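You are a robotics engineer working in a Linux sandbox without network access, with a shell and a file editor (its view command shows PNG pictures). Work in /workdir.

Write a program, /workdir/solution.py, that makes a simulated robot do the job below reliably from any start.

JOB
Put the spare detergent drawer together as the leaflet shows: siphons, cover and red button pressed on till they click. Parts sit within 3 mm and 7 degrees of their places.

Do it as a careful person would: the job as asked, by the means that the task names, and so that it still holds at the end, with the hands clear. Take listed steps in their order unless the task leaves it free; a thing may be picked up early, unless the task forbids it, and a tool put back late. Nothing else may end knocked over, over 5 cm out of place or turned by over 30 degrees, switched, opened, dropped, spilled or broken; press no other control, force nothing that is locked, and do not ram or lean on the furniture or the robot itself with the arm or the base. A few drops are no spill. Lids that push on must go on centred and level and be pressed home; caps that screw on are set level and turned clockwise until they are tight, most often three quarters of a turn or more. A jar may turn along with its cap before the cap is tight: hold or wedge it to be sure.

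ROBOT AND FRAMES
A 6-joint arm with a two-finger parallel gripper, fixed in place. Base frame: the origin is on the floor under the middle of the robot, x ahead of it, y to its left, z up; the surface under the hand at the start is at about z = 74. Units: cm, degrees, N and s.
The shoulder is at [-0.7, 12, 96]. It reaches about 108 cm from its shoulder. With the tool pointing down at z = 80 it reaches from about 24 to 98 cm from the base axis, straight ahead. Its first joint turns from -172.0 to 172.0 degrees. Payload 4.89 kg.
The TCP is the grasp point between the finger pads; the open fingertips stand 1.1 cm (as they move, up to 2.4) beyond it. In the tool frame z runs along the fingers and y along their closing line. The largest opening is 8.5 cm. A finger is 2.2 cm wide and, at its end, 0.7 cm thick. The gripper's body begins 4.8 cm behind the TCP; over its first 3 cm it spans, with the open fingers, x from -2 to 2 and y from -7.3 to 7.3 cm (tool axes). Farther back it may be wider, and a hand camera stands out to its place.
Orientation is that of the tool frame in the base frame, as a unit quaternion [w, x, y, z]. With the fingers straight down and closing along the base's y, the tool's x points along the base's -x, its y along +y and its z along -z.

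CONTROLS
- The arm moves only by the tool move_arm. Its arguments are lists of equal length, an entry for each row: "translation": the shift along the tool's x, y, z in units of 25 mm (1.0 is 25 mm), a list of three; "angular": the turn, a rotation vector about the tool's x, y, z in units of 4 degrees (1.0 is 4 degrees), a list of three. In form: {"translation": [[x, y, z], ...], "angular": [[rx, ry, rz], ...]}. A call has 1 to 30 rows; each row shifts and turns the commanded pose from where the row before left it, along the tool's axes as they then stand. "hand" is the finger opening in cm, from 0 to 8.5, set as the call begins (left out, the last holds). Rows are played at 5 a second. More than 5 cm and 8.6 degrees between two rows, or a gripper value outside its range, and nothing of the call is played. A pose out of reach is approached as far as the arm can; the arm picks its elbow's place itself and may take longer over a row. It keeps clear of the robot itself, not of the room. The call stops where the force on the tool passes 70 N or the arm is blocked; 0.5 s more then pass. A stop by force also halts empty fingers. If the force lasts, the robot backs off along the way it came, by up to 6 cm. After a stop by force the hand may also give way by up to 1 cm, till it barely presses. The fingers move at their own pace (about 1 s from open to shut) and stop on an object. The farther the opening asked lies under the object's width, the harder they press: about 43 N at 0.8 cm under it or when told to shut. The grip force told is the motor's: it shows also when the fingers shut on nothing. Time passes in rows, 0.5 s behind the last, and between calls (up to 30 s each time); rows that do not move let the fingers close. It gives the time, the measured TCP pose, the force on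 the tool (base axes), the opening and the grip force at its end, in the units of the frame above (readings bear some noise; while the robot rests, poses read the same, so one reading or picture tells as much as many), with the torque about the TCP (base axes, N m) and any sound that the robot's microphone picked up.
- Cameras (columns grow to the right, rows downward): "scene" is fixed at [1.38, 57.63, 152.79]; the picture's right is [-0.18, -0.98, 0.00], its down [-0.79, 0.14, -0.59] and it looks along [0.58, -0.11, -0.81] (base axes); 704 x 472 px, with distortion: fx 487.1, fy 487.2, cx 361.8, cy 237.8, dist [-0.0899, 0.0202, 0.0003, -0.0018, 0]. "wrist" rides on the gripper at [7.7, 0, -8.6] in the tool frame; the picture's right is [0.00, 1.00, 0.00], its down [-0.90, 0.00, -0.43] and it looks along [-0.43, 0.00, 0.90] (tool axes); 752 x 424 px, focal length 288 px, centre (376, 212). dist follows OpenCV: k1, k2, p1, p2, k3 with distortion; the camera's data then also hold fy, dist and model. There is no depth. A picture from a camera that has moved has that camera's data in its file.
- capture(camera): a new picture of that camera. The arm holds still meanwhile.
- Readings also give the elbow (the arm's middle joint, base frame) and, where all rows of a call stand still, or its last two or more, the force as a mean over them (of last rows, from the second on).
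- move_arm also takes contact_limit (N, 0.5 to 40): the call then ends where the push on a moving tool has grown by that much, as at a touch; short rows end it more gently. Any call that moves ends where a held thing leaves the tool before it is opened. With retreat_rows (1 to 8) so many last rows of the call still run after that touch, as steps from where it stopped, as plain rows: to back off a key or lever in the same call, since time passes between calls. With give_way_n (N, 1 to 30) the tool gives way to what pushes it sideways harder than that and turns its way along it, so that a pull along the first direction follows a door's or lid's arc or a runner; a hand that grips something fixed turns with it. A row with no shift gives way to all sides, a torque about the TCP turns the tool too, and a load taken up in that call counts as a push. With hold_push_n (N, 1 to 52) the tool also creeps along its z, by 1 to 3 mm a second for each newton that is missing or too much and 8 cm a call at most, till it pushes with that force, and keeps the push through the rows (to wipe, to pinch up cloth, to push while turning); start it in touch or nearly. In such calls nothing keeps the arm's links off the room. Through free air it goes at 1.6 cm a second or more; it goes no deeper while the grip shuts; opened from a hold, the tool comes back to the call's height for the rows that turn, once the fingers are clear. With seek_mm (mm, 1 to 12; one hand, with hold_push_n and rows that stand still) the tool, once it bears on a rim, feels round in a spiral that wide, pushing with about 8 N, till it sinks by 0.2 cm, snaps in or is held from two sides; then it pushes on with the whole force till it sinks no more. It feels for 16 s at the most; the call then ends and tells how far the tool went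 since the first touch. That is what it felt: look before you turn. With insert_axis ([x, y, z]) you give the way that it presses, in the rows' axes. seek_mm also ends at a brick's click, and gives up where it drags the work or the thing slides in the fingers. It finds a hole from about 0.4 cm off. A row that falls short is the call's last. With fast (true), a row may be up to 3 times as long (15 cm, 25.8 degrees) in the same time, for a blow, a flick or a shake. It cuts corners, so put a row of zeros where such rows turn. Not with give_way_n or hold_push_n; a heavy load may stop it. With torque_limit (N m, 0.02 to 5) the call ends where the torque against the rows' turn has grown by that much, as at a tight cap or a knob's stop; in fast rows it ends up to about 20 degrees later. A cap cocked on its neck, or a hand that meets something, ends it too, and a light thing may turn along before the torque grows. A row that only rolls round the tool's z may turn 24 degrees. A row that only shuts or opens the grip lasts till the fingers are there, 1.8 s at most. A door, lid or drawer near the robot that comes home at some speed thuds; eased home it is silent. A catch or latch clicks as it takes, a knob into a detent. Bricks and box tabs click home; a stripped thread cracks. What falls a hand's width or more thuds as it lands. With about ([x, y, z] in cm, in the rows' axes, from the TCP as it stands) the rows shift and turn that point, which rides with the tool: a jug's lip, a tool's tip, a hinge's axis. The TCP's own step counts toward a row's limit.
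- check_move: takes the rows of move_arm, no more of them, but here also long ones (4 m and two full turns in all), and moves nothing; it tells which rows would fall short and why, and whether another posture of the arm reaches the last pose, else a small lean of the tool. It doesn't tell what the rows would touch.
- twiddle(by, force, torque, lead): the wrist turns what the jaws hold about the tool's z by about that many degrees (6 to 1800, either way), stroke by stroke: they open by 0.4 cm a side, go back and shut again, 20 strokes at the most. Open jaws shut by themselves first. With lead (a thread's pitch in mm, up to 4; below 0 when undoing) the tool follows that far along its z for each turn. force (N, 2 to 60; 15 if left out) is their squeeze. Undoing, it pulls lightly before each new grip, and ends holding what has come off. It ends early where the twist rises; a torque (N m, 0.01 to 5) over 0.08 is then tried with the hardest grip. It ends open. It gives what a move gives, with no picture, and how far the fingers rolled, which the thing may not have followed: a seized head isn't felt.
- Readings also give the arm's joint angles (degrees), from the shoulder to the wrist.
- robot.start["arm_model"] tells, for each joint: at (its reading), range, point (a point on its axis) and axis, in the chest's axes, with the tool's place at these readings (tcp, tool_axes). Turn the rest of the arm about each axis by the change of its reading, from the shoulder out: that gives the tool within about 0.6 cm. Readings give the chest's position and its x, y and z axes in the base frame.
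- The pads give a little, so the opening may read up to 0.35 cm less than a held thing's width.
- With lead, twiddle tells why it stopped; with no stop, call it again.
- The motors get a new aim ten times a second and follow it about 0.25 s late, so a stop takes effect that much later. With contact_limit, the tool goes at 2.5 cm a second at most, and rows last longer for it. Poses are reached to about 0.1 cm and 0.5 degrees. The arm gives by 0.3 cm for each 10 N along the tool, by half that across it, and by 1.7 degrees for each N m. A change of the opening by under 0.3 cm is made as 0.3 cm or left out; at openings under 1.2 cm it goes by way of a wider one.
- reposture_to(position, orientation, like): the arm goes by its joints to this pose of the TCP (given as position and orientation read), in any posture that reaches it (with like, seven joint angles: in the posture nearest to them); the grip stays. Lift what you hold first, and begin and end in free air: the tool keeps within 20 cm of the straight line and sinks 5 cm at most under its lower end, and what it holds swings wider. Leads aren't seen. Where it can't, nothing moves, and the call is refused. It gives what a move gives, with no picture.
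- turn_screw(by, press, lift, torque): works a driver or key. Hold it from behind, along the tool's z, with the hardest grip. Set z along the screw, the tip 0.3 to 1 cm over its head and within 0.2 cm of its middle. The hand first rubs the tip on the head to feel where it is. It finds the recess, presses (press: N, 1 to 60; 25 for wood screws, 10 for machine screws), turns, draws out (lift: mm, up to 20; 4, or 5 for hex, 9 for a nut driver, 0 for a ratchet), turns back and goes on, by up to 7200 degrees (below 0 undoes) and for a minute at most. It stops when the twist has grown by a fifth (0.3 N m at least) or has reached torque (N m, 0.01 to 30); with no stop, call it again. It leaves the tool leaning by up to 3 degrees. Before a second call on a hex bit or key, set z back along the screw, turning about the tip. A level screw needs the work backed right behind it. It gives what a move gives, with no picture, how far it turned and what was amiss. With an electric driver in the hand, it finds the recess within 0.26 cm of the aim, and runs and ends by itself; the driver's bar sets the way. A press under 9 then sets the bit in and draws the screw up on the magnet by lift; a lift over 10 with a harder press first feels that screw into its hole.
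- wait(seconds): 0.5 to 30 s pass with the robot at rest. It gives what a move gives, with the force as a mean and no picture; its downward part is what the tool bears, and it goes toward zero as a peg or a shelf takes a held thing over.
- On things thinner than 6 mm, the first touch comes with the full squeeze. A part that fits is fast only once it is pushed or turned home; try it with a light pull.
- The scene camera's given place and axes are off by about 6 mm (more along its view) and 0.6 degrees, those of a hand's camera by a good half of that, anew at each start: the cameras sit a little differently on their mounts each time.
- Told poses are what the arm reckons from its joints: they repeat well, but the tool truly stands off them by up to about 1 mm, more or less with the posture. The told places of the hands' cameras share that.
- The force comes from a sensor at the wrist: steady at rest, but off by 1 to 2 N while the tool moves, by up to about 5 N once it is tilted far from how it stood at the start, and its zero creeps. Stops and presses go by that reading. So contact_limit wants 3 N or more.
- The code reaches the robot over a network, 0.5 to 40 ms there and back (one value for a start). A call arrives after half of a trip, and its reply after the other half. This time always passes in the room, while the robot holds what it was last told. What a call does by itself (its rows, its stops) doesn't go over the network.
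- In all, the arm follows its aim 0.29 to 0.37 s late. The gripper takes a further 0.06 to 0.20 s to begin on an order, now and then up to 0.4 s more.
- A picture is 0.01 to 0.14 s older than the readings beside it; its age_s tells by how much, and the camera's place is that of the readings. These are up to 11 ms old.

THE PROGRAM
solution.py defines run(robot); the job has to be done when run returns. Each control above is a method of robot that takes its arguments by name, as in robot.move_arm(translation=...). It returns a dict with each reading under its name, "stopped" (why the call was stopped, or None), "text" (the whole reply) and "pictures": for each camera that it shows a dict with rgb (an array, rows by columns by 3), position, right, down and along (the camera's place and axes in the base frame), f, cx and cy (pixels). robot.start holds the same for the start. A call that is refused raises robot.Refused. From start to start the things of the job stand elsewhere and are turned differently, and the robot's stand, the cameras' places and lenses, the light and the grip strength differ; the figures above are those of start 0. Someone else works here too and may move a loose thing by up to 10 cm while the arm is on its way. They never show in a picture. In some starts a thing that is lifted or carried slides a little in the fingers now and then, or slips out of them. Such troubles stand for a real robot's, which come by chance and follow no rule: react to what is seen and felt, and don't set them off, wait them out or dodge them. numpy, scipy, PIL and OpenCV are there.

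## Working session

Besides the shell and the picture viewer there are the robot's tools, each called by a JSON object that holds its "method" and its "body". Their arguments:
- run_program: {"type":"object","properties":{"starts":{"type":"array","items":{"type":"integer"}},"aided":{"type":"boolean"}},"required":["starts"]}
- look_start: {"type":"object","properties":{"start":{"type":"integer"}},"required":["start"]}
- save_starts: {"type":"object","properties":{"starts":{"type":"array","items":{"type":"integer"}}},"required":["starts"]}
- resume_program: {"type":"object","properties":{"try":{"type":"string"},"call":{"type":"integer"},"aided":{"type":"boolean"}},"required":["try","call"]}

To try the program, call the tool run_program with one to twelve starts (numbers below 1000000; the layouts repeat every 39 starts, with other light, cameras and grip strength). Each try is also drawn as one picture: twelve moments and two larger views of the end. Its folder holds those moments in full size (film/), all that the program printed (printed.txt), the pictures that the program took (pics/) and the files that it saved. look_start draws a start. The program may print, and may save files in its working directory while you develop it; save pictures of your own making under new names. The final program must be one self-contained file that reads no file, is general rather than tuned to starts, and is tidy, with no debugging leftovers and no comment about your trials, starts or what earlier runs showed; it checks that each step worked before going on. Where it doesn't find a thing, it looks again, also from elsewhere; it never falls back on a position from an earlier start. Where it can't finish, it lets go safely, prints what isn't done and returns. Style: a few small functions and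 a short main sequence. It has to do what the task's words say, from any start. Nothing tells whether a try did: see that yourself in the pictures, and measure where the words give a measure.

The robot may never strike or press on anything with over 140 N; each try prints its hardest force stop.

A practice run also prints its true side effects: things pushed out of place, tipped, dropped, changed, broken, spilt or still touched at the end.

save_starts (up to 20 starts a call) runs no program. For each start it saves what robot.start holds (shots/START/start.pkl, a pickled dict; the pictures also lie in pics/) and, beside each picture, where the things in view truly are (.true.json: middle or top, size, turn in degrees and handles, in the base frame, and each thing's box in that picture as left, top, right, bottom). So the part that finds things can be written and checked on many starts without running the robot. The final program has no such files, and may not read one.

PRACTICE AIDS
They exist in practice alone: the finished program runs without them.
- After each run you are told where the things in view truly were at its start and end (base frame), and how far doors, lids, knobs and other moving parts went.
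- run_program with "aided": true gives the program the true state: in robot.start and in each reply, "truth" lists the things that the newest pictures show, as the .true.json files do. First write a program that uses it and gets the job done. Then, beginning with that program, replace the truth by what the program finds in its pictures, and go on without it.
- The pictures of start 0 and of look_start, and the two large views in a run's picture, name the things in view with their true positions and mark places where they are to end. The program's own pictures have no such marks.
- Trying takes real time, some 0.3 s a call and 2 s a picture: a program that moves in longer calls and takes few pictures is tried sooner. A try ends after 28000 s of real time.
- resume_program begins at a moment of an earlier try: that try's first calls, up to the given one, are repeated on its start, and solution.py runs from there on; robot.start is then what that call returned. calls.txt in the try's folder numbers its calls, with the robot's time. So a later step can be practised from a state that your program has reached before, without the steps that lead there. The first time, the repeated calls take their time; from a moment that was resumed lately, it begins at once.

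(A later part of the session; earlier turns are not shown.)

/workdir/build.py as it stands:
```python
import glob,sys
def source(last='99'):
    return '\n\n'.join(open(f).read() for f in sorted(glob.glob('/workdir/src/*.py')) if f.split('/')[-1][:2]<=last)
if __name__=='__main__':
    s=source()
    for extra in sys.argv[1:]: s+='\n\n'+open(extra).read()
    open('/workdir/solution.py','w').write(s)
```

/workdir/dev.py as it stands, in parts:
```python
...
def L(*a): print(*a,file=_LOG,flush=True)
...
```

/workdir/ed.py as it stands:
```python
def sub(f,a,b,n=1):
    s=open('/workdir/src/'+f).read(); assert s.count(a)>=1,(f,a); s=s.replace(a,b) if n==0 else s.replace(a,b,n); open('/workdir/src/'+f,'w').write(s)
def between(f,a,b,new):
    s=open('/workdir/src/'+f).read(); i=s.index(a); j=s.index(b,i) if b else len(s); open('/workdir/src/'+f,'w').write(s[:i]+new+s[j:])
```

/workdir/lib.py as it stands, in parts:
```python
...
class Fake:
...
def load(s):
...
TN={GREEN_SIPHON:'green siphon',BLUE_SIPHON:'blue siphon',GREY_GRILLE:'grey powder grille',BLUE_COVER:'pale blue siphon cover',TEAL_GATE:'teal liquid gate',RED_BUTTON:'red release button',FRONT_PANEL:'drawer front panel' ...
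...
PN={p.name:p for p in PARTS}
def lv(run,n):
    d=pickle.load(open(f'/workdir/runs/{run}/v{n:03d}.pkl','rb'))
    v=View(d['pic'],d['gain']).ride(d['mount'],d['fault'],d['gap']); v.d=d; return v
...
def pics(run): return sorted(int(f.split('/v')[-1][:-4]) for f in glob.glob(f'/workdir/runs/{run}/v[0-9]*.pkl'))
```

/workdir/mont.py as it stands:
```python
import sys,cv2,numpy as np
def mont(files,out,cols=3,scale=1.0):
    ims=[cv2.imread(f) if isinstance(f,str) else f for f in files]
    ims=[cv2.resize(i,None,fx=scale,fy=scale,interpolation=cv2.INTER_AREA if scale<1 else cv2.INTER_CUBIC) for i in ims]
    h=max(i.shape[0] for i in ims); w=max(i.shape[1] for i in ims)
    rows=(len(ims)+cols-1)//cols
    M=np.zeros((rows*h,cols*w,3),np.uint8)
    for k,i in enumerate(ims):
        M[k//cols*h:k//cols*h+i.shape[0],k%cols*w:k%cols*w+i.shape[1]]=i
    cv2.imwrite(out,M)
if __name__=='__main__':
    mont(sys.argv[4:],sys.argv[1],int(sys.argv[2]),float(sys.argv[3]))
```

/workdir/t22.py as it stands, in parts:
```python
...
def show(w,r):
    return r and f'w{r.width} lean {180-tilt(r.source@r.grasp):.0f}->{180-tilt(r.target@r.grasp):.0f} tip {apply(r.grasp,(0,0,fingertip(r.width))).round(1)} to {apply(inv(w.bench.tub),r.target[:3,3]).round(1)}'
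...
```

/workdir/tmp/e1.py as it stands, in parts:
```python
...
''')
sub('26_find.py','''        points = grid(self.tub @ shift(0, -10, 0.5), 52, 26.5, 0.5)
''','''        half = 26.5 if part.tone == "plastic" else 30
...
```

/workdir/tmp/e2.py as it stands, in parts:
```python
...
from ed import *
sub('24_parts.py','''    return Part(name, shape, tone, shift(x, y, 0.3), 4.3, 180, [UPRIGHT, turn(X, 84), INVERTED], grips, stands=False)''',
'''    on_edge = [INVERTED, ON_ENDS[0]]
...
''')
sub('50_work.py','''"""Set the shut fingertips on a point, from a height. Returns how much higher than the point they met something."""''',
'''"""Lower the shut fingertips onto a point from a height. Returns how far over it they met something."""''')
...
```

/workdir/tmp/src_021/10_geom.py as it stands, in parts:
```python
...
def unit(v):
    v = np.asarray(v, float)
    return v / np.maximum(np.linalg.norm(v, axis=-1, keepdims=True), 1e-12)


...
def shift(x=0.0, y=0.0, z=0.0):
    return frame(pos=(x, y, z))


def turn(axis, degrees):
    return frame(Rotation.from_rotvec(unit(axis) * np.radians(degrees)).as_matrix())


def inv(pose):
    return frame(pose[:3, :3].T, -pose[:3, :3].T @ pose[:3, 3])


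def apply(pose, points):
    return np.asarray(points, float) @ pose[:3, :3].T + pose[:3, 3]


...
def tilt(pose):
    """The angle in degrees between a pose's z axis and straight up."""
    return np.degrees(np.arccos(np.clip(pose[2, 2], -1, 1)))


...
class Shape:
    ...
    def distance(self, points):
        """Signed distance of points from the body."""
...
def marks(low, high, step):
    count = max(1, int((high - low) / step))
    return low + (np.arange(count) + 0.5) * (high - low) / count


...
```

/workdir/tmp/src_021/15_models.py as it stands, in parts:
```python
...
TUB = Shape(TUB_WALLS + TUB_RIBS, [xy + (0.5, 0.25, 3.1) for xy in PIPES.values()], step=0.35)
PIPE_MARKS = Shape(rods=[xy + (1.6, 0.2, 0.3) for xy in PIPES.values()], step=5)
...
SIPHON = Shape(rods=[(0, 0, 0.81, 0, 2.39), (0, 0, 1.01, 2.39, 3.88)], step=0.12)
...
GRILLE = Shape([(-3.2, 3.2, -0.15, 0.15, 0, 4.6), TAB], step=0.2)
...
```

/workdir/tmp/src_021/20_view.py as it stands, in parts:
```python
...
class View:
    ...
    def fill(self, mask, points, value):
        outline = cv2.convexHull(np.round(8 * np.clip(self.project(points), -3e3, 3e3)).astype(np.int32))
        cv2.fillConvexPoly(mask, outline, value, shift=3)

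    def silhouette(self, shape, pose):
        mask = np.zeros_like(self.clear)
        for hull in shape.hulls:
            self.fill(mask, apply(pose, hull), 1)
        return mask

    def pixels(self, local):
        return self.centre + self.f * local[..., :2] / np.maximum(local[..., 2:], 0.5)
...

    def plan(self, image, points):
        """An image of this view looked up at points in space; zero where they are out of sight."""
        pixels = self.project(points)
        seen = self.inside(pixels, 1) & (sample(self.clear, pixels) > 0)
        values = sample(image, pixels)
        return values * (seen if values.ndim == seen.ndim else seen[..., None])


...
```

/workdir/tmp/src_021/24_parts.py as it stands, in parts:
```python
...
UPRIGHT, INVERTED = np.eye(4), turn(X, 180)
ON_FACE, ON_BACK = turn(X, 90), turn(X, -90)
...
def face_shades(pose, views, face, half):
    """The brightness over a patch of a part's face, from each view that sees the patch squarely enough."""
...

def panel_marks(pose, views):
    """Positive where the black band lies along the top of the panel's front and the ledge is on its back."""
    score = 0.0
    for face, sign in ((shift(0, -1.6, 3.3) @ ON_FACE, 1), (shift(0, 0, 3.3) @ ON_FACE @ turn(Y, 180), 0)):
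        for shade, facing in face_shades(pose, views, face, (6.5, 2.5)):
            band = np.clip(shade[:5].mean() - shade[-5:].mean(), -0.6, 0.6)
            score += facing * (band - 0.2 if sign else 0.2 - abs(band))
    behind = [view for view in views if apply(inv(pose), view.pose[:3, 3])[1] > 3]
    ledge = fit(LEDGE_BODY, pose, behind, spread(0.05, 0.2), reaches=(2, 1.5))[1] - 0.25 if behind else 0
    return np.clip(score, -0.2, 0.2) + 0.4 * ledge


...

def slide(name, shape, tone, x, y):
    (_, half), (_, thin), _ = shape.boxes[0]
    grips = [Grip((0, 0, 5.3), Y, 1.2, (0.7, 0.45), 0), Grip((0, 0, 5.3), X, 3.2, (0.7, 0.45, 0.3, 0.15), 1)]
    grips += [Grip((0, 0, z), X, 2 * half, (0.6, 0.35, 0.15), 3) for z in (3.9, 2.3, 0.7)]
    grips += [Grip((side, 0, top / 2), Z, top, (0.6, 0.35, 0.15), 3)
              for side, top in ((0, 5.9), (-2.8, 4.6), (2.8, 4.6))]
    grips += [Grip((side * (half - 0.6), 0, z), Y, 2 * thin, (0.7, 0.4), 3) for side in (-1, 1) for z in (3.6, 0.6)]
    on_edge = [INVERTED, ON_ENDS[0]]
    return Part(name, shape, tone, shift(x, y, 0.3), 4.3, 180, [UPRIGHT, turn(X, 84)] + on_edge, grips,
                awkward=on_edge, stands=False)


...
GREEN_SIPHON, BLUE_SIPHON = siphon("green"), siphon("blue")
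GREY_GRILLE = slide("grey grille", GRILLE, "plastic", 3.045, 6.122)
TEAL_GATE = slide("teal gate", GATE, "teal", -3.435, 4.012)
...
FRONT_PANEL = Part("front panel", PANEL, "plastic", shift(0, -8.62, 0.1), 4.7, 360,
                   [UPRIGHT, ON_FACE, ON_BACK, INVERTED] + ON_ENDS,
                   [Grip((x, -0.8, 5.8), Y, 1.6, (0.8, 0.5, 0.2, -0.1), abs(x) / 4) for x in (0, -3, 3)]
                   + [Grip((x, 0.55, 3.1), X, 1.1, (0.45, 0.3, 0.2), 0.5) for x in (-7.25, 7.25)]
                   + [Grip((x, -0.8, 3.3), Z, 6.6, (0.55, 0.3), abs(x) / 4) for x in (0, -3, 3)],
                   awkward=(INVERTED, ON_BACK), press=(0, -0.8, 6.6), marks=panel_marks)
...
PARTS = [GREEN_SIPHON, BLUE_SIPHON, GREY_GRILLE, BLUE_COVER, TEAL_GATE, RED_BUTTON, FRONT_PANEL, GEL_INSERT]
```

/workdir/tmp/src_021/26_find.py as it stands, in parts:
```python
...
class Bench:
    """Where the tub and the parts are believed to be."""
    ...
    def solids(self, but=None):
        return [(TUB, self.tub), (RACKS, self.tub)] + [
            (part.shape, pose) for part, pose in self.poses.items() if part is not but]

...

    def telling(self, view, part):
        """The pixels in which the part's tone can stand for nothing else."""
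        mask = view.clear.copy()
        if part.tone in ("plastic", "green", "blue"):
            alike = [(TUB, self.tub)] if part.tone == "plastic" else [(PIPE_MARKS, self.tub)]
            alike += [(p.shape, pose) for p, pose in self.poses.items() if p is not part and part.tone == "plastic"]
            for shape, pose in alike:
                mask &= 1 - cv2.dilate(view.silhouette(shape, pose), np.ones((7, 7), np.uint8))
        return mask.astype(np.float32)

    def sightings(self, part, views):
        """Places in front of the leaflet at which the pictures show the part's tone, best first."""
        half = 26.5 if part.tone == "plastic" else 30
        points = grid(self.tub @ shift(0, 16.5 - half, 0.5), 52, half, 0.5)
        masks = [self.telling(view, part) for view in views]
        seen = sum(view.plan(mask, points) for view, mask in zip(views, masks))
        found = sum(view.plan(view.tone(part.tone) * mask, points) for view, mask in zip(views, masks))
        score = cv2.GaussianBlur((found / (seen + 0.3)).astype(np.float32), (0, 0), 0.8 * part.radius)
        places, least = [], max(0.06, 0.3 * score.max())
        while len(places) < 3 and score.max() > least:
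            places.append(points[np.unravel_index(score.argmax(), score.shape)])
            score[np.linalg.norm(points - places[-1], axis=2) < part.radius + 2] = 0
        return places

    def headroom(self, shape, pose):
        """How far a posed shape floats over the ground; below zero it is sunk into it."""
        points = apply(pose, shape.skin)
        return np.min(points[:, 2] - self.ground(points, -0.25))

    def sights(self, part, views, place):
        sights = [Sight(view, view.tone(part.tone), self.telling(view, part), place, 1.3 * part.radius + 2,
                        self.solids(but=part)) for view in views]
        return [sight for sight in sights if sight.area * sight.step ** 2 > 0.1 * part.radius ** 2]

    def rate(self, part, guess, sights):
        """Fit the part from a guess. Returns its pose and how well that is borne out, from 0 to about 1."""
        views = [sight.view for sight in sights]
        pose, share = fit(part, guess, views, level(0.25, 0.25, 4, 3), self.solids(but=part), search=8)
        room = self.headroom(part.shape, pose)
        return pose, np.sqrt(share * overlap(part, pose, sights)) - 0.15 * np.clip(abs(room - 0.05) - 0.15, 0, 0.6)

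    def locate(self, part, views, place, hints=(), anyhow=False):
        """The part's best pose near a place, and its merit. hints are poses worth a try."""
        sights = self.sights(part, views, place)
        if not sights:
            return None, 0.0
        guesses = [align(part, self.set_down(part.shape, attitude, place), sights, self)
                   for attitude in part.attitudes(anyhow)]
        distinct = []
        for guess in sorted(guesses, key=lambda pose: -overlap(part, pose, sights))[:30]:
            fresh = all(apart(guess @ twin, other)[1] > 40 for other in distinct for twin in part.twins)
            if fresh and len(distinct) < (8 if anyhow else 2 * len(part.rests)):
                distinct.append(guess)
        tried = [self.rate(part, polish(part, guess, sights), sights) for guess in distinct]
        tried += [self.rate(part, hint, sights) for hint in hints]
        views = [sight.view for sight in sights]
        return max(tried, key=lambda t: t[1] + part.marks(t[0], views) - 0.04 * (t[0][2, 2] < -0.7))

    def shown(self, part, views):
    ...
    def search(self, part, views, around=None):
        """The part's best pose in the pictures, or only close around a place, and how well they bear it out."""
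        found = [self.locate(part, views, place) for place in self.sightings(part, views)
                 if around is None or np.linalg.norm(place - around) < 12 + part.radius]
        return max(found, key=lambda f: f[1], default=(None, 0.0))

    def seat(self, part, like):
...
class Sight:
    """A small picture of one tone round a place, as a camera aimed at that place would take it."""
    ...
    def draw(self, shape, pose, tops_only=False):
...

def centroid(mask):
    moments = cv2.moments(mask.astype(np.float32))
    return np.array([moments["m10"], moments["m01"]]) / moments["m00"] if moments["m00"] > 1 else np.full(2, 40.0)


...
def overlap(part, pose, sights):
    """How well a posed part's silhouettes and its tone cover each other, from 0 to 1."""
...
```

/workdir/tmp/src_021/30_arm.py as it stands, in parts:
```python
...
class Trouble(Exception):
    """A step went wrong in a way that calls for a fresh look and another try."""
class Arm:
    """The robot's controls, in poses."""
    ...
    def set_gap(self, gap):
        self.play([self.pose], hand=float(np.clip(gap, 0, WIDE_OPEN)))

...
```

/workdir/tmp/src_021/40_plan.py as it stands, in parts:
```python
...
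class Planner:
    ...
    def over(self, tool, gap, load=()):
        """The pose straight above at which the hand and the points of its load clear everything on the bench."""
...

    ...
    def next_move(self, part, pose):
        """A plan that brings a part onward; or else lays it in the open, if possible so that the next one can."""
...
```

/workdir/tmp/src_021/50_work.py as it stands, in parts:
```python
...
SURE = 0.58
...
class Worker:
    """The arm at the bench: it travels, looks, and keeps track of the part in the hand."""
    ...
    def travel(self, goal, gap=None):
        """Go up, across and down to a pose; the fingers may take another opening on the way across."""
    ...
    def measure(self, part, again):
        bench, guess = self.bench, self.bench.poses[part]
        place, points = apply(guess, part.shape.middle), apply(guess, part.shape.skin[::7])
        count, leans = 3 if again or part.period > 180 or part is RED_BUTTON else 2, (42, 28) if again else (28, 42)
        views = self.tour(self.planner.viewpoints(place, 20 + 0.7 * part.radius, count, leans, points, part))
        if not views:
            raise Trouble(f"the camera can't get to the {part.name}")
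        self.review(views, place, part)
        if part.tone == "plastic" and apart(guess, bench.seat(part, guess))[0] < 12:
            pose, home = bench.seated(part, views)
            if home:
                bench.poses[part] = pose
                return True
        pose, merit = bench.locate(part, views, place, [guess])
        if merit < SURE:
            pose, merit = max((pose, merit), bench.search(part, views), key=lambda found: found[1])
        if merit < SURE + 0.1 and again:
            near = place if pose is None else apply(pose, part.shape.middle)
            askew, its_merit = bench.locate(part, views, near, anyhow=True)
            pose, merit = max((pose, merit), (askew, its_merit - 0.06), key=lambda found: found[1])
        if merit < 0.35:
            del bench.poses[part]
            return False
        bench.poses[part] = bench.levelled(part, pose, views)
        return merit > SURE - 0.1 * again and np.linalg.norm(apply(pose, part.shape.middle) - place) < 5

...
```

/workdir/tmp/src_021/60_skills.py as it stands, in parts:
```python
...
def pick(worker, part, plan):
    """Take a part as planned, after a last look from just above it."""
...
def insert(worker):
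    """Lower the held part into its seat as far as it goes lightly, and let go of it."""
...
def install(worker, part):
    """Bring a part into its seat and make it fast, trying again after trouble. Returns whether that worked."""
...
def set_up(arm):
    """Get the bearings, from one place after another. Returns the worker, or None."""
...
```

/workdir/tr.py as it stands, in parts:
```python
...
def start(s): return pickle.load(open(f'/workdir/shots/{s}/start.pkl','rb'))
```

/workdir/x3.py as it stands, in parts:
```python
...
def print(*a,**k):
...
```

View /workdir/tmp/a.png

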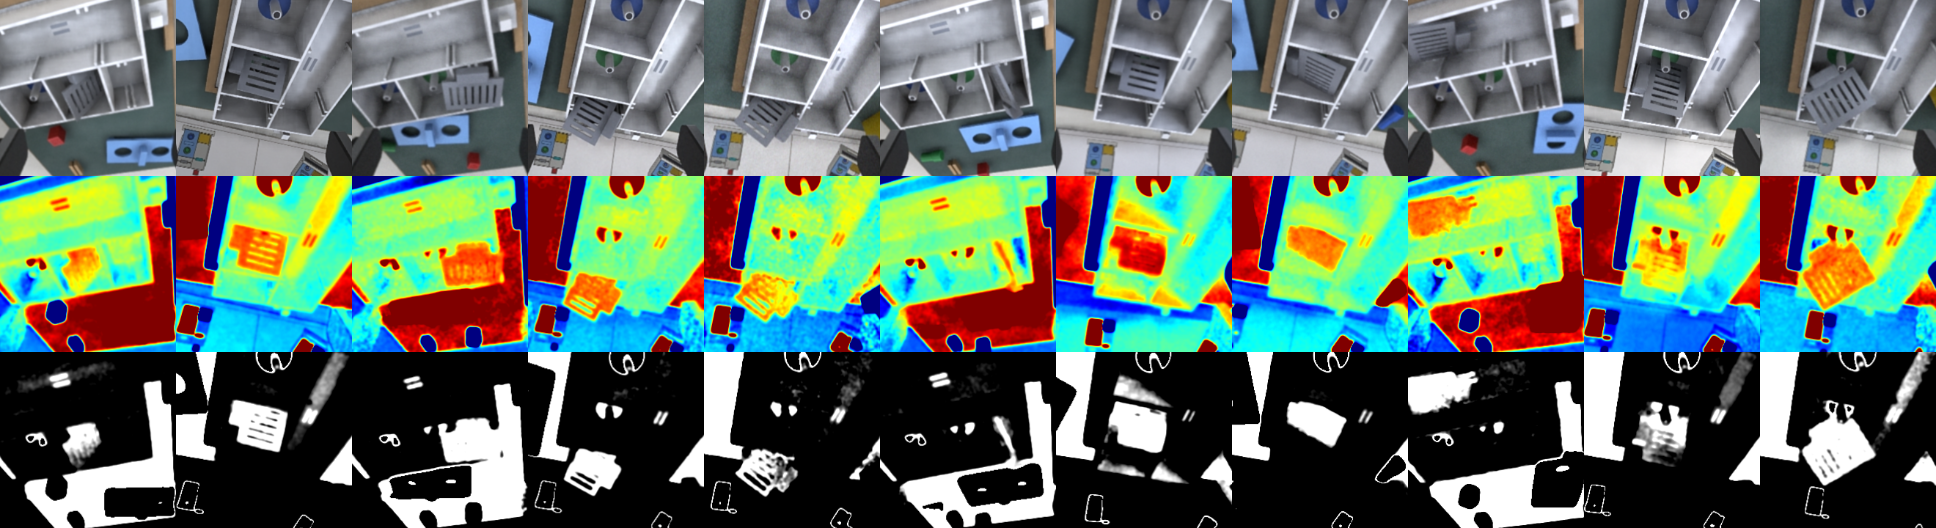

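```bash
cd /workdir && cat > tmp/e4.py <<'EOF'
import sys; sys.path.insert(0,'/workdir')
from ed import *
between('26_find.py','    def telling(self, view, part):','    def sightings','''    def telling(self, view, part):
        """How much each pixel looks like the part, and the pixels in which that can stand for nothing else."""
        tone, mask, alike = view.tone(part.tone), view.clear.copy(), []
        if part.shape is SIPHON:
            alike = [(PIPE_MARKS, self.tub)]
        elif part.tone == "plastic":
            alike = [(p.shape, pose) for p, pose in self.poses.items() if p is not part]
            alike += [(TUB, self.tub)] if part is FRONT_PANEL else [(PIPE_MARKS, self.tub)]
        for shape, pose in alike:
            mask &= 1 - view.silhouette(shape, pose)
        if part is GREY_GRILLE:
            tone = tone * view.bluer(view.silhouette(TUB, self.tub) * view.clear > 0)
        return tone * mask, mask.astype(np.float32)

''')
sub('26_find.py','''        masks = [self.telling(view, part) for view in views]
        seen = sum(view.plan(mask, points) for view, mask in zip(views, masks))
        found = sum(view.plan(view.tone(part.tone) * mask, points) for view, mask in zip(views, masks))
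''','''        found, seen = sum(np.array([view.plan(image, points) for image in self.telling(view, part)]) for view in views)
''')
sub('26_find.py','''        sights = [Sight(view, view.tone(part.tone), self.telling(view, part), place, 1.3 * part.radius + 2,
                        self.solids(but=part)) for view in views]''','''        sights = [Sight(view, *self.telling(view, part), place, 1.3 * part.radius + 2, self.solids(but=part))
                  for view in views]''')
sub('20_view.py','''    def silhouette(self, shape, pose):
        mask = np.zeros_like(self.clear)
        for hull in shape.hulls:
            self.fill(mask, apply(pose, hull), 1)
        return mask
''','''    def silhouette(self, shape, pose):
        """The pixels that a posed shape covers, with a small margin."""
        mask = np.zeros_like(self.clear)
        for hull in shape.hulls:
            self.fill(mask, apply(pose, hull), 1)
        return cv2.dilate(mask, np.ones((7, 7), np.uint8))
''')
sub('20_view.py','''    def plan(self, image, points):''','''    def bluer(self, region):
        """How plainly each pixel of a region is bluer than most of that region, from 0 to 1; elsewhere 1."""
        red, _, blue = cv2.split(cv2.GaussianBlur(self.rgb, (0, 0), 1.5) + 0.01)
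        tint, like = np.log(blue / red)[region], np.ones_like(red)
        if region.any():
            like[region] = np.clip((tint - np.median(tint) - 0.02) / 0.03, 0, 1)
        return like

    def plan(self, image, points):''')
EOF
python tmp/e4.py; grep -n "silhouette\|telling" src/*.py | cut -c1-140
cat > t41.py <<'EOF'
from lib import *
import time
from t22 import show
runs=['023_start14']+sorted(d.split('/')[-1] for d in glob.glob('runs/024*'))
k=int(sys.argv[1]); ims=[]; out={}
for run in runs[k::2]:
    ns=pics(run)[-6:]; V=[lv(run,n) for n in ns[:3]]; d=V[-1].d; part=GREY_GRILLE
    st=pickle.load(open(f"shots/{run.split('start')[1]}/start.pkl",'rb')); w=Worker(Arm(Fake(st)),d['tub']); b=w.bench; b.poses={PN[k]:x for k,x in d['poses'].items()}
    t=d['truth'][TN[part]]; t0=time.time()
    pose,merit=b.search(part,V)
    near=apply(b.tub,(3,4,1)) if pose is None else apply(pose,part.shape.middle)
    p2,m2=b.locate(part,V,near,anyhow=True)
    f=lambda p:'-' if p is None else f"err {np.linalg.norm(apply(p,part.shape.middle)-t['centre']):.2f} tilt {tilt(p):.0f}/{t['tilt']}"
    print(run,f'search {merit:.2f}',f(pose),f'| anyhow {m2:.2f}',f(p2),f'{time.time()-t0:.0f}s',flush=True)
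    if p2 is not None:
        out[run]=p2; ims+=[draw(v,[(part.shape,p2)],2,300) for v in V[:2]]
pickle.dump((ims,out),open(f'tmp/t41_{k}.pkl','wb'))
EOF
python t41.py 0 > tmp/o0.txt & python t41.py 1; wait; cat tmp/o0.txt; python -c "
from lib import *
mont(sum((pickle.load(open(f'tmp/t41_{k}.pkl','rb'))[0] for k in (0,1)),[]),'tmp/a.png',6,1)"
```

```text
src/20_view.py:45:    def silhouette(self, shape, pose):
src/26_find.py:30:    def telling(self, view, part):
src/26_find.py:39:            mask &= 1 - view.silhouette(shape, pose)
src/26_find.py:41:            tone = tone * view.bluer(view.silhouette(TUB, self.tub) * view.clear > 0)
src/26_find.py:48:        found, seen = sum(np.array([view.plan(image, points) for image in self.telling(view, part)]) for view in views)
src/26_find.py:62:        sights = [Sight(view, *self.telling(view, part), place, 1.3 * part.radius + 2, self.solids(but=part))
src/26_find.py:167:    """Shift a pose, near the ground, until its silhouettes are centred on the tone in all sights."""
src/26_find.py:193:    """How well a posed part's silhouettes and its tone cover each other, from 0 to 1."""
024_start0 search 0.45 err 0.46 tilt 22/96 | anyhow 0.52 err 0.27 tilt 98/96 6s
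024_start11 search 0.47 err 0.96 tilt 20/66 | anyhow 0.65 err 0.11 tilt 66/66 6s
024_start3 search 0.37 err 0.64 tilt 3/60 | anyhow 0.44 err 0.35 tilt 62/60 5s
024_start5 search 0.38 err 1.37 tilt 95/114 | anyhow 0.51 err 0.09 tilt 114/114 5s
024_start8 search 0.54 err 0.39 tilt 93/90 | anyhow 0.48 err 0.34 tilt 14/90 4s
023_start14 search 0.19 err 1.48 tilt 88/92 | anyhow 0.18 err 2.22 tilt 82/92 5s
024_start1 search 0.59 err 0.15 tilt 86/85 | anyhow 0.56 err 0.20 tilt 88/85 6s
024_start2 search 0.34 err 1.15 tilt 91/64 | anyhow 0.54 err 0.16 tilt 64/64 6s
024_start4 search 0.54 err 1.55 tilt 91/94 | anyhow 0.36 err 1.09 tilt 44/94 6s
024_start7 search 0.41 err 0.25 tilt 65/111 | anyhow 0.51 err 0.03 tilt 112/111 3s
024_start9 search 0.42 err 2.64 tilt 15/131 | anyhow 0.61 err 0.12 tilt 131/131 4s
```

View /workdir/tmp/a.png

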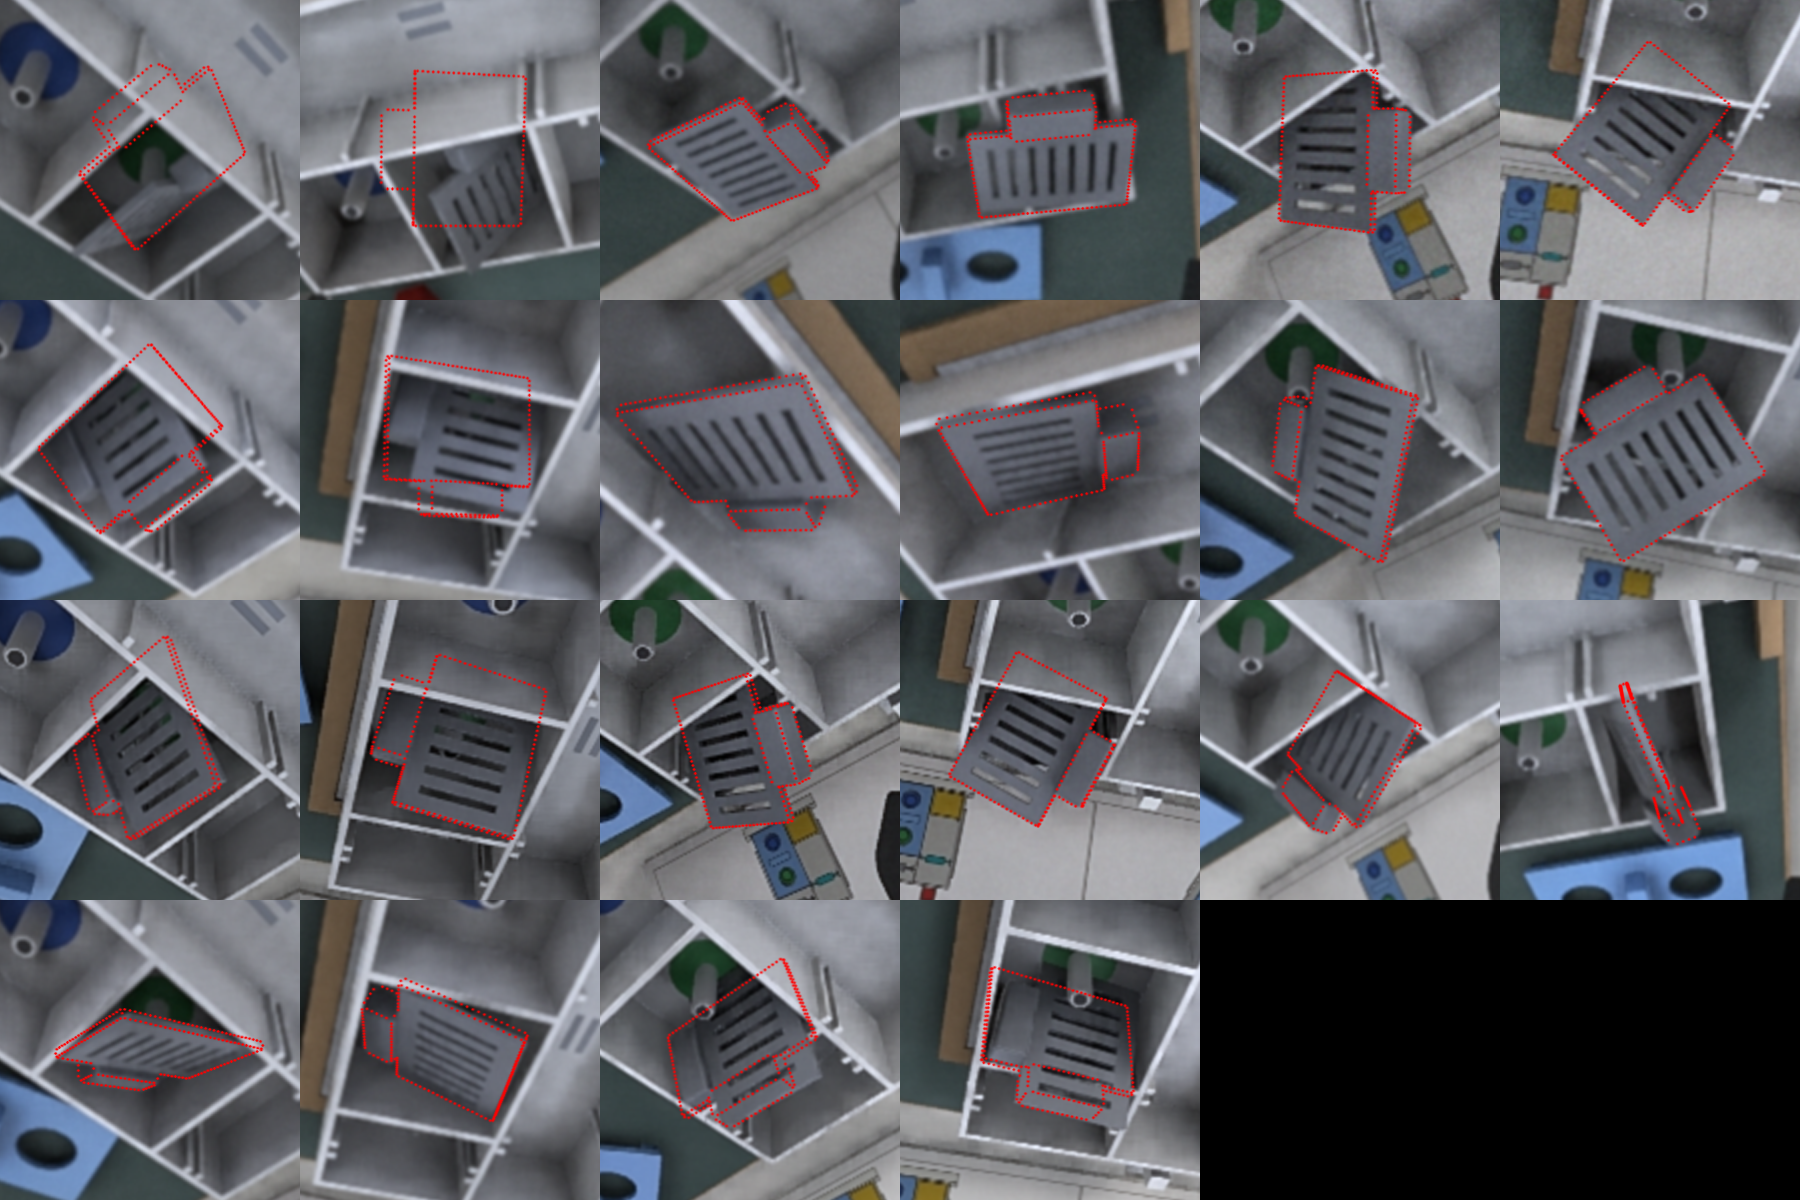

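```bash
cd /workdir && cat > t42.py <<'EOF'
from lib import *
out={}
for k in (0,1): out.update(pickle.load(open(f'tmp/t41_{k}.pkl','rb'))[1])
for run in ('024_start9','024_start11','024_start7','024_start5'):
    pose=out[run]; best=None
    for n in pics(run)[-6:]:
        v=lv(run,n); e=unit(apply(inv(pose),v.pose[:3,3])-GRILLE.middle)
        if best is None or abs(e[1])>best[0]: best=(abs(e[1]),v,np.sign(e[1]))
    _,v,s=best; xs=np.arange(-3.2,3.2,0.02); zs=np.arange(0,4.6,0.02); xx,zz=np.meshgrid(xs,zs)
    im=v.plan(v.rgb.max(2),apply(pose,np.stack([xx,0*xx+0.15*s,zz],-1)))
    p=im[100:160].mean(0); th=(np.percentile(p,80)+np.percentile(p,8))/2; e=xs[1:][np.diff((p<th).astype(int))!=0]
    q=im[:,152:168].mean(1); th=(np.percentile(q,90)+np.percentile(q,20))/2
    print(run,round(best[0],2),e.round(2),zs[1:][np.diff((q<th).astype(int))!=0].round(2))
EOF
python t42.py
```

```text
024_start9 1.0 [-3.16 -2.58 -2.22 -1.76 -1.42 -0.96 -0.64 -0.14  0.14  0.7   0.94  1.48  1.72] [0.86 3.86]
024_start11 0.99 [-1.9  -1.38 -0.96 -0.6  -0.14  0.18  0.66  0.98] [0.84 3.78]
024_start7 0.97 [-0.6   0.24  0.56  1.    1.36  1.78  2.2   2.54] [0.74 3.8 ]
024_start5 0.84 [-2.24 -1.84 -1.48 -1.02 -0.72 -0.22  0.06  0.58  0.84  1.38  1.62  2.18  2.42] [0.02 0.88 3.92 4.06 4.38]
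```

```bash
cd /workdir && cat > tmp/e5.py <<'EOF'
import sys; sys.path.insert(0,'/workdir')
from ed import *
sub('24_parts.py','''def panel_marks(pose, views):''','''def grille_marks(pose, views):
    """Positive where the slots, 0.8 cm apart, run from the grille's tab to its foot."""
    ripples = [abs(shade.mean(0) @ np.exp(2j * np.pi / 0.8 * np.linspace(-2.4, 2.4, shade.shape[1]))) / shade.shape[1]
               for twin in (UPRIGHT, turn(Z, 180))
               for shade, _ in face_shades(pose, views, twin @ shift(0, -0.15, 2.3) @ ON_FACE, (2.4, 1.2))]
    return 0.14 * np.tanh(sum(max(0, ripple - 0.025) for ripple in ripples) / 0.08)


def panel_marks(pose, views):''')
sub('24_parts.py','def slide(name, shape, tone, x, y):','def slide(name, shape, tone, x, y, marks=None):')
sub('24_parts.py','awkward=on_edge, stands=False)','awkward=on_edge, stands=False, marks=marks)')
sub('24_parts.py','3.045, 6.122)','3.045, 6.122, grille_marks)')
sub('26_find.py','''        room = self.headroom(part.shape, pose)
''','''        room = min(self.headroom(part.shape, pose), TUB.distance(apply(inv(self.tub) @ pose, part.shape.skin)).min())
''')
sub('26_find.py','''        for guess in sorted(guesses, key=lambda pose: -overlap(part, pose, sights))[:30]:''',
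'''        for guess in sorted(guesses, key=lambda pose: -overlap(part, pose, sights))[:120 if anyhow else 30]:''')
sub('26_find.py','(8 if anyhow else 2 * len(part.rests))','(20 if anyhow else 2 * len(part.rests))')
EOF
python tmp/e5.py
sed -i 's/f"err {np.linalg.norm(apply(p,part.shape.middle)-t\[.centre.\]):.2f} tilt/f"marks {part.marks(p,V):.2f} err {np.linalg.norm(apply(p,part.shape.middle)-t['"'"'centre'"'"']):.2f} tilt/' t41.py
python t41.py 0 > tmp/o0.txt & python t41.py 1; wait; cat tmp/o0.txt; python -c "
from lib import *
mont(sum((pickle.load(open(f'tmp/t41_{k}.pkl','rb'))[0] for k in (0,1)),[]),'tmp/a.png',6,1)"
```

```text
024_start0 search 0.48 marks 0.08 err 0.46 tilt 22/96 | anyhow 0.52 marks 0.12 err 0.27 tilt 98/96 12s
024_start11 search 0.52 marks 0.04 err 0.68 tilt 80/66 | anyhow 0.63 marks 0.14 err 0.17 tilt 69/66 12s
024_start3 search 0.41 marks 0.10 err 0.36 tilt 94/60 | anyhow 0.56 marks 0.00 err 0.14 tilt 60/60 10s
024_start5 search 0.44 marks 0.11 err 1.10 tilt 95/114 | anyhow 0.58 marks 0.14 err 0.19 tilt 115/114 9s
024_start8 search 0.55 marks 0.08 err 0.64 tilt 5/90 | anyhow 0.45 marks 0.08 err 0.39 tilt 90/90 9s
023_start14 search 0.23 marks 0.09 err 1.42 tilt 94/92 | anyhow 0.21 marks 0.09 err 1.63 tilt 80/92 10s
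024_start1 search 0.68 marks 0.14 err 0.15 tilt 86/85 | anyhow 0.65 marks 0.14 err 0.20 tilt 88/85 11s
024_start2 search 0.43 marks 0.09 err 1.15 tilt 91/64 | anyhow 0.63 marks 0.11 err 0.16 tilt 64/64 12s
024_start4 search 0.62 marks 0.04 err 1.55 tilt 91/94 | anyhow 0.35 marks 0.11 err 1.09 tilt 44/94 11s
024_start7 search 0.36 marks 0.14 err 0.85 tilt 111/111 | anyhow 0.55 marks 0.14 err 0.03 tilt 112/111 8s
024_start9 search 0.44 marks 0.14 err 0.95 tilt 100/131 | anyhow 0.57 marks 0.14 err 0.20 tilt 132/131 9s
```

```bash
cd /workdir && cat > t43.py <<'EOF'
from lib import *
ims=[]
for run in sys.argv[1:]:
    ns=pics(run)[-6:]; V=[lv(run,n) for n in ns[:3]]; d=V[-1].d; part=GREY_GRILLE
    b=Bench(d['tub']); b.poses={PN[k]:x for k,x in d['poses'].items()}; t=d['truth'][TN[part]]
    pose,merit=b.search(part,V); S=b.sights(part,V,apply(pose,part.shape.middle))
    print(run,merit,overlap(part,pose,S),apply(inv(b.tub)@pose,part.shape.middle),b.sightings(part,V) and [apply(inv(b.tub),p) for p in b.sightings(part,V)],len(S))
    ims+=[draw(v,[(part.shape,pose)],2,300) for v in V]
    S=b.sights(part,V,np.array(t['centre']))
    for s in S: ims.append(cv2.resize(np.dstack([s.tone*255,s.open*100,s.draw(part.shape,pose)*200]).astype(np.uint8),(300,300),interpolation=0))
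    ims+=[ims[-1]*0]*(3-len(S))
mont(ims,'tmp/a.png',6,1)
EOF
python t43.py 024_start4 024_start8 023_start14 024_start0
```

```text
024_start4 0.6220088120712711 0.39065377770689536 [3.035 0.696 4.503] [array([3.5, 4. , 0.5]), array([ 7.5, -1. ,  0.5]), array([-1. ,  9. ,  0.5])] 3
024_start8 0.5493057691205047 0.49946305868652724 [3.07  3.386 3.411] [array([4. , 5. , 0.5]), array([9.5, 1.5, 0.5])] 3
023_start14 0.2263021525477585 0.25186898679027464 [2.861 0.166 3.227] [array([5. , 2. , 0.5]), array([-3.5,  0. ,  0.5])] 3
024_start0 0.48073175368663845 0.5253776365247665 [3.053 0.397 3.416] [array([5. , 3. , 0.5]), array([-3. ,  0.5,  0.5]), array([-0.5,  6.5,  0.5])] 3
```

View /workdir/tmp/a.png

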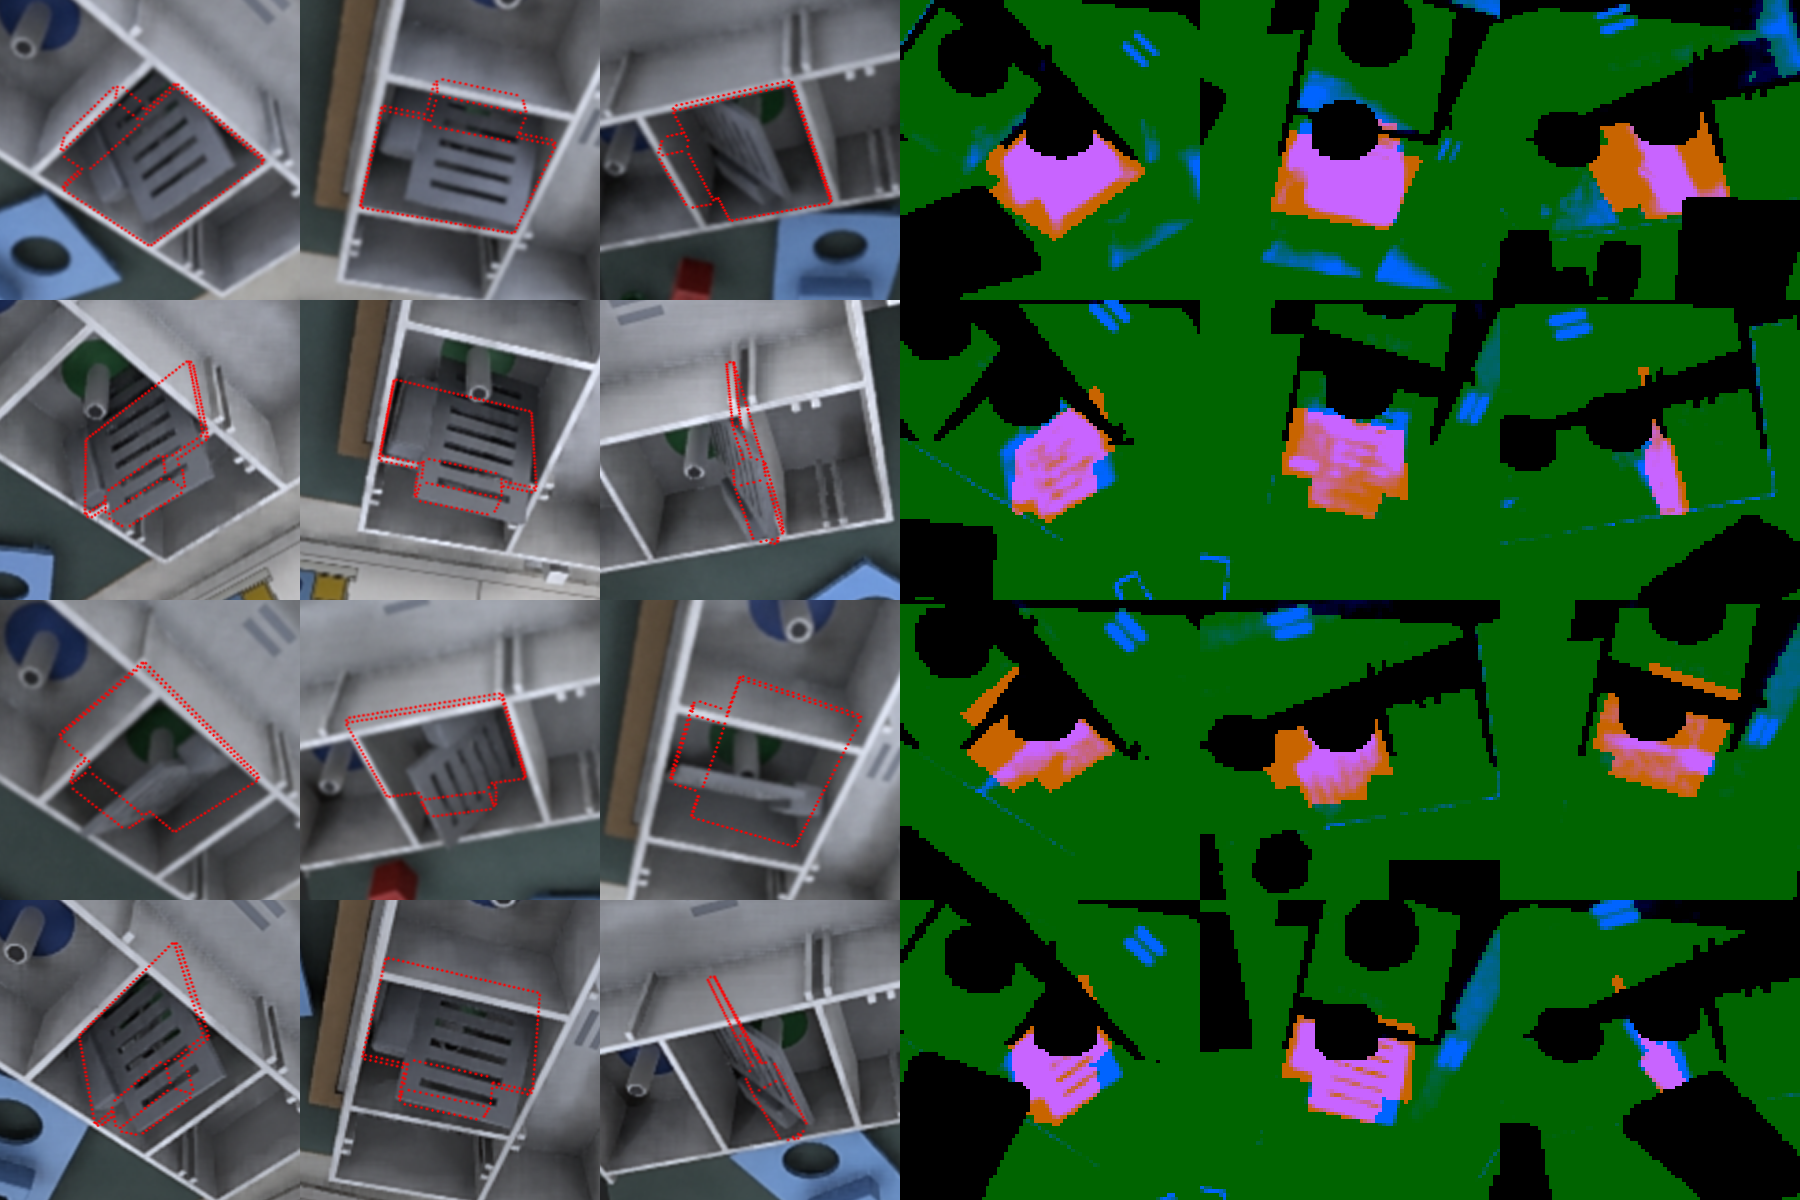

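```bash
cd /workdir && cat > t44.py <<'EOF'
from lib import *
from t22 import show
out={}
for k in (0,1): out.update(pickle.load(open(f'tmp/t41_{k}.pkl','rb'))[1])
part=GREY_GRILLE
def rip(pose,V):
    r=[]
    for twin in (UPRIGHT, turn(Z, 180)):
        for shade,f in face_shades(pose, V, twin @ shift(0, -0.15, 2.3) @ ON_FACE, (2.4, 1.2)):
            dx=np.abs(np.diff(shade,axis=1)).mean(); dz=np.abs(np.diff(shade,axis=0)).mean()
            r.append((dx-dz)/(dx+dz+0.02))
    return np.round(r,2)
for run,pose in sorted(out.items()):
    V=[lv(run,n) for n in pics(run)[-6:][:3]]; d=V[-1].d
    st=pickle.load(open(f"shots/{run.split('start')[1]}/start.pkl",'rb')); w=Worker(Arm(Fake(st)),d['tub']); b=w.bench; b.poses={PN[k]:x for k,x in d['poses'].items()}; b.poses[part]=pose
    m=shift(*GRILLE.middle)
    print(run,rip(pose,V),rip(pose@m@turn(Y,90)@inv(m),V),show(w,w.planner.next_move(part,pose)),flush=True)
EOF
python t44.py
```

```text
023_start14 [ 0.08 -0.43  0.47] [-0.15  0.08 -0.45] None
024_start0 [0.56 0.65] [-0.17 -0.57] w4.6 lean 8->8 tip [ 2.5 -0.2  2.3] to [ 21.5 -23.5   2.3]
024_start1 [0.7  0.78 0.7 ] [-0.48 -0.6  -0.32] w3.2 lean 43->45 tip [0.  0.5 4.6] to [3.  6.1 1.9]
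024_start11 [0.62 0.64 0.62] [-0.52 -0.5  -0.3 ] w0.3 lean 59->15 tip [3.  0.  3.1] to [3.  6.1 1.9]
024_start2 [0.55 0.5  0.63] [-0.44 -0.35 -0.32] w0.3 lean 52->15 tip [3.  0.  3.1] to [3.  6.1 1.9]
024_start3 [0.34 0.34] [-0.13 -0.21] w1.2 lean 25->25 tip [-0.4  0.   5.2] to [  5.5 -24.4   1.5]
024_start4 [-0.08 -0.53  0.38] [ 0.52  0.67 -0.28] None
024_start5 [0.61 0.58 0.76] [-0.28 -0.28 -0.49] None
024_start7 [0.74 0.51 0.66] [-0.42 -0.18 -0.4 ] w4.6 lean 24->24 tip [2.3 0.3 2.3] to [ 19.4 -27.7   2.4]
024_start8 [0.37 0.44] [-0.1  -0.37] w4.6 lean 6->6 tip [ 2.2 -0.   2.3] to [  1.1 -24.6   2.1]
024_start9 [0.73 0.72] [-0.47 -0.52] w6.4 lean 28->28 tip [ 0.  -0.6  0.6] to [  7.  -23.1   3.9]
```

```bash
cd /workdir && cat > tmp/e6.py <<'EOF'
import sys; sys.path.insert(0,'/workdir')
from ed import *
between('24_parts.py','def grille_marks','def panel_marks','''def grille_marks(pose, views):
    """Positive where the slots run from the grille's tab to its foot."""
    score = 0.0
    for twin in (UPRIGHT, turn(Z, 180)):
        for shade, _ in face_shades(pose, views, twin @ shift(0, -0.15, 2.3) @ ON_FACE, (2.4, 1.2)):
            along, across = (np.abs(np.diff(shade, axis=axis)).mean() for axis in (0, 1))
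            score += (across - along) / (across + along + 0.02)
    return 0.25 * score / len(views)


''')
sub('26_find.py','''            alike += [(TUB, self.tub)] if part is FRONT_PANEL else [(PIPE_MARKS, self.tub)]
''','''            alike += [(TUB, self.tub)] if part is FRONT_PANEL else []
''')
between('26_find.py','    def locate(','        sights = self.sights(part, views, place)','''    def locate(self, part, views, place, hints=(), anyhow=False):
        """The part's best pose near a place, and its merit. hints are poses worth a try; with anyhow
        the part is taken to lean on something."""
''')
sub('26_find.py','''        return max(tried, key=lambda t: t[1] + part.marks(t[0], views) - 0.04 * (t[0][2, 2] < -0.7))
''','''        return likeliest(part, tried, views)
''')
sub('26_find.py','''        return max(found, key=lambda f: f[1], default=(None, 0.0))
''','''        return max(found, key=lambda f: f[1], default=(None, 0.0))
''')
sub('26_find.py','''def centroid(mask):''','''def likeliest(part, found, views):
    """Of poses with their merits, the one that the part's marks also speak for."""
    return max((f for f in found if f[0] is not None), default=(None, 0.0),
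               key=lambda f: f[1] + part.marks(f[0], views) - 0.04 * (f[0][2, 2] < -0.7))


def centroid(mask):''')
sub('50_work.py','''        if merit < SURE + 0.1 and again:
''','''        if merit < SURE + 0.1 * again:
''')
sub('50_work.py','''            pose, merit = max((pose, merit), (askew, its_merit - 0.06), key=lambda found: found[1])
''','''            pose, merit = likeliest(part, [(pose, merit), (askew, its_merit - 0.04)], views)
''')
EOF
python tmp/e6.py; sed -i 's/^    print(run,f.search/    print(run,f"best {f(likeliest(part,[(pose,merit),(p2,m2-0.04)],V)[0])}".ljust(42),f'"'"'search/' t41.py
python t41.py 0 > tmp/o0.txt & python t41.py 1; wait; cat tmp/o0.txt
```

```text
024_start0 best marks 0.11 err 0.21 tilt 96/96        search 0.40 marks 0.07 err 1.05 tilt 89/96 | anyhow 0.63 marks 0.11 err 0.21 tilt 96/96 11s
024_start11 best marks 0.17 err 0.10 tilt 67/66        search 0.52 marks 0.11 err 0.68 tilt 80/66 | anyhow 0.67 marks 0.17 err 0.10 tilt 67/66 12s
024_start3 best marks 0.06 err 0.03 tilt 60/60        search 0.49 marks -0.03 err 1.05 tilt 96/60 | anyhow 0.58 marks 0.06 err 0.03 tilt 60/60 11s
024_start5 best marks 0.15 err 0.32 tilt 117/114      search 0.45 marks 0.03 err 0.27 tilt 93/114 | anyhow 0.51 marks 0.15 err 0.32 tilt 117/114 10s
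024_start8 best marks 0.07 err 0.46 tilt 91/90        search 0.47 marks 0.07 err 0.46 tilt 91/90 | anyhow 0.40 marks 0.09 err 0.54 tilt 99/90 10s
023_start14 best marks 0.01 err 2.30 tilt 96/92        search 0.19 marks 0.01 err 2.30 tilt 96/92 | anyhow 0.19 marks 0.03 err 1.74 tilt 98/92 12s
024_start1 best marks 0.19 err 0.15 tilt 86/85        search 0.68 marks 0.19 err 0.15 tilt 86/85 | anyhow 0.63 marks 0.18 err 0.18 tilt 88/85 12s
024_start2 best marks 0.14 err 0.16 tilt 64/64        search 0.43 marks 0.06 err 1.15 tilt 91/64 | anyhow 0.63 marks 0.14 err 0.16 tilt 64/64 11s
024_start4 best marks 0.12 err 1.21 tilt 90/94        search 0.48 marks 0.12 err 1.21 tilt 90/94 | anyhow 0.45 marks 0.12 err 0.78 tilt 93/94 11s
024_start7 best marks 0.16 err 0.03 tilt 112/111      search 0.26 marks 0.12 err 0.96 tilt 86/111 | anyhow 0.52 marks 0.16 err 0.03 tilt 112/111 8s
024_start9 best marks 0.12 err 0.12 tilt 131/131      search 0.42 marks 0.09 err 0.61 tilt 105/131 | anyhow 0.67 marks 0.12 err 0.12 tilt 131/131 9s
```

```bash
cd /workdir && (timeout 550 python t36.py "teal gate" "yellow insert" > tmp/r1.txt 2>&1 &) ; timeout 550 python t36.py "grey grille"; sleep 100; cat tmp/r1.txt
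```

```text
BAD 020_start35 234 grey grille 0.55 98 88
grey grille 46 merit [0.4  0.53 0.64] xy [0.07 0.19 2.04] z [-0.5   0.08  0.18] tilt [0.7 2.  9.7]
BAD 020_start17 749 teal gate 0.46 68 58
teal gate 45 merit [0.46 0.73 0.76] xy [0.08 0.16 0.38] z [-0.13  0.07  0.2 ] tilt [ 0.2  2.  10.4]
yellow insert 35 merit [0.86 0.88 0.92] xy [0.06 0.14 0.23] z [-0.15 -0.    0.11] tilt [0. 0. 0.]
```

```bash
cd /workdir && cat > x5.py <<'EOF'
import builtins as _b
def _run(robot):
    rng=np.random.default_rng(int(np.asarray(robot.start['pictures']['wrist']['rgb']).sum()))
    w=set_up(Arm(robot)); arm=w.arm
    for part in PARTS[:2]: install(w,part)
    part=GREY_GRILLE
    w.examine(part); plan=w.planner.next_move(part,w.bench.poses[part])
    goal=shift(*(w.bench.tub[:3,:3]@(rng.uniform(-1.5,2.5),rng.uniform(-4,1),0)))@(plan.target@plan.grasp@turn(Z,rng.uniform(-15,15))@turn(X,rng.uniform(-6,6)))
    try:
        pick(w,part,plan); w.travel(w.over(goal)); arm.slide(w.bench.tub[:3,:3]@(-4,2,0),hand=2.0); arm.set_gap(0.2)
    except Trouble: pass
    L('DROPPED'); lim=_S['n']+330; ex=w.examine
    def examine(p):
        if _S['n']>lim: raise Trouble('dev limit')
        ex(p)
    w.examine=examine
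    _b.print('RESULT',install(w,part))
def print(*a,**k):
    if k.get('file'): _b.print(*a,**k)
EOF
python build.py dev.py x5.py
```

```text
(no output)
```

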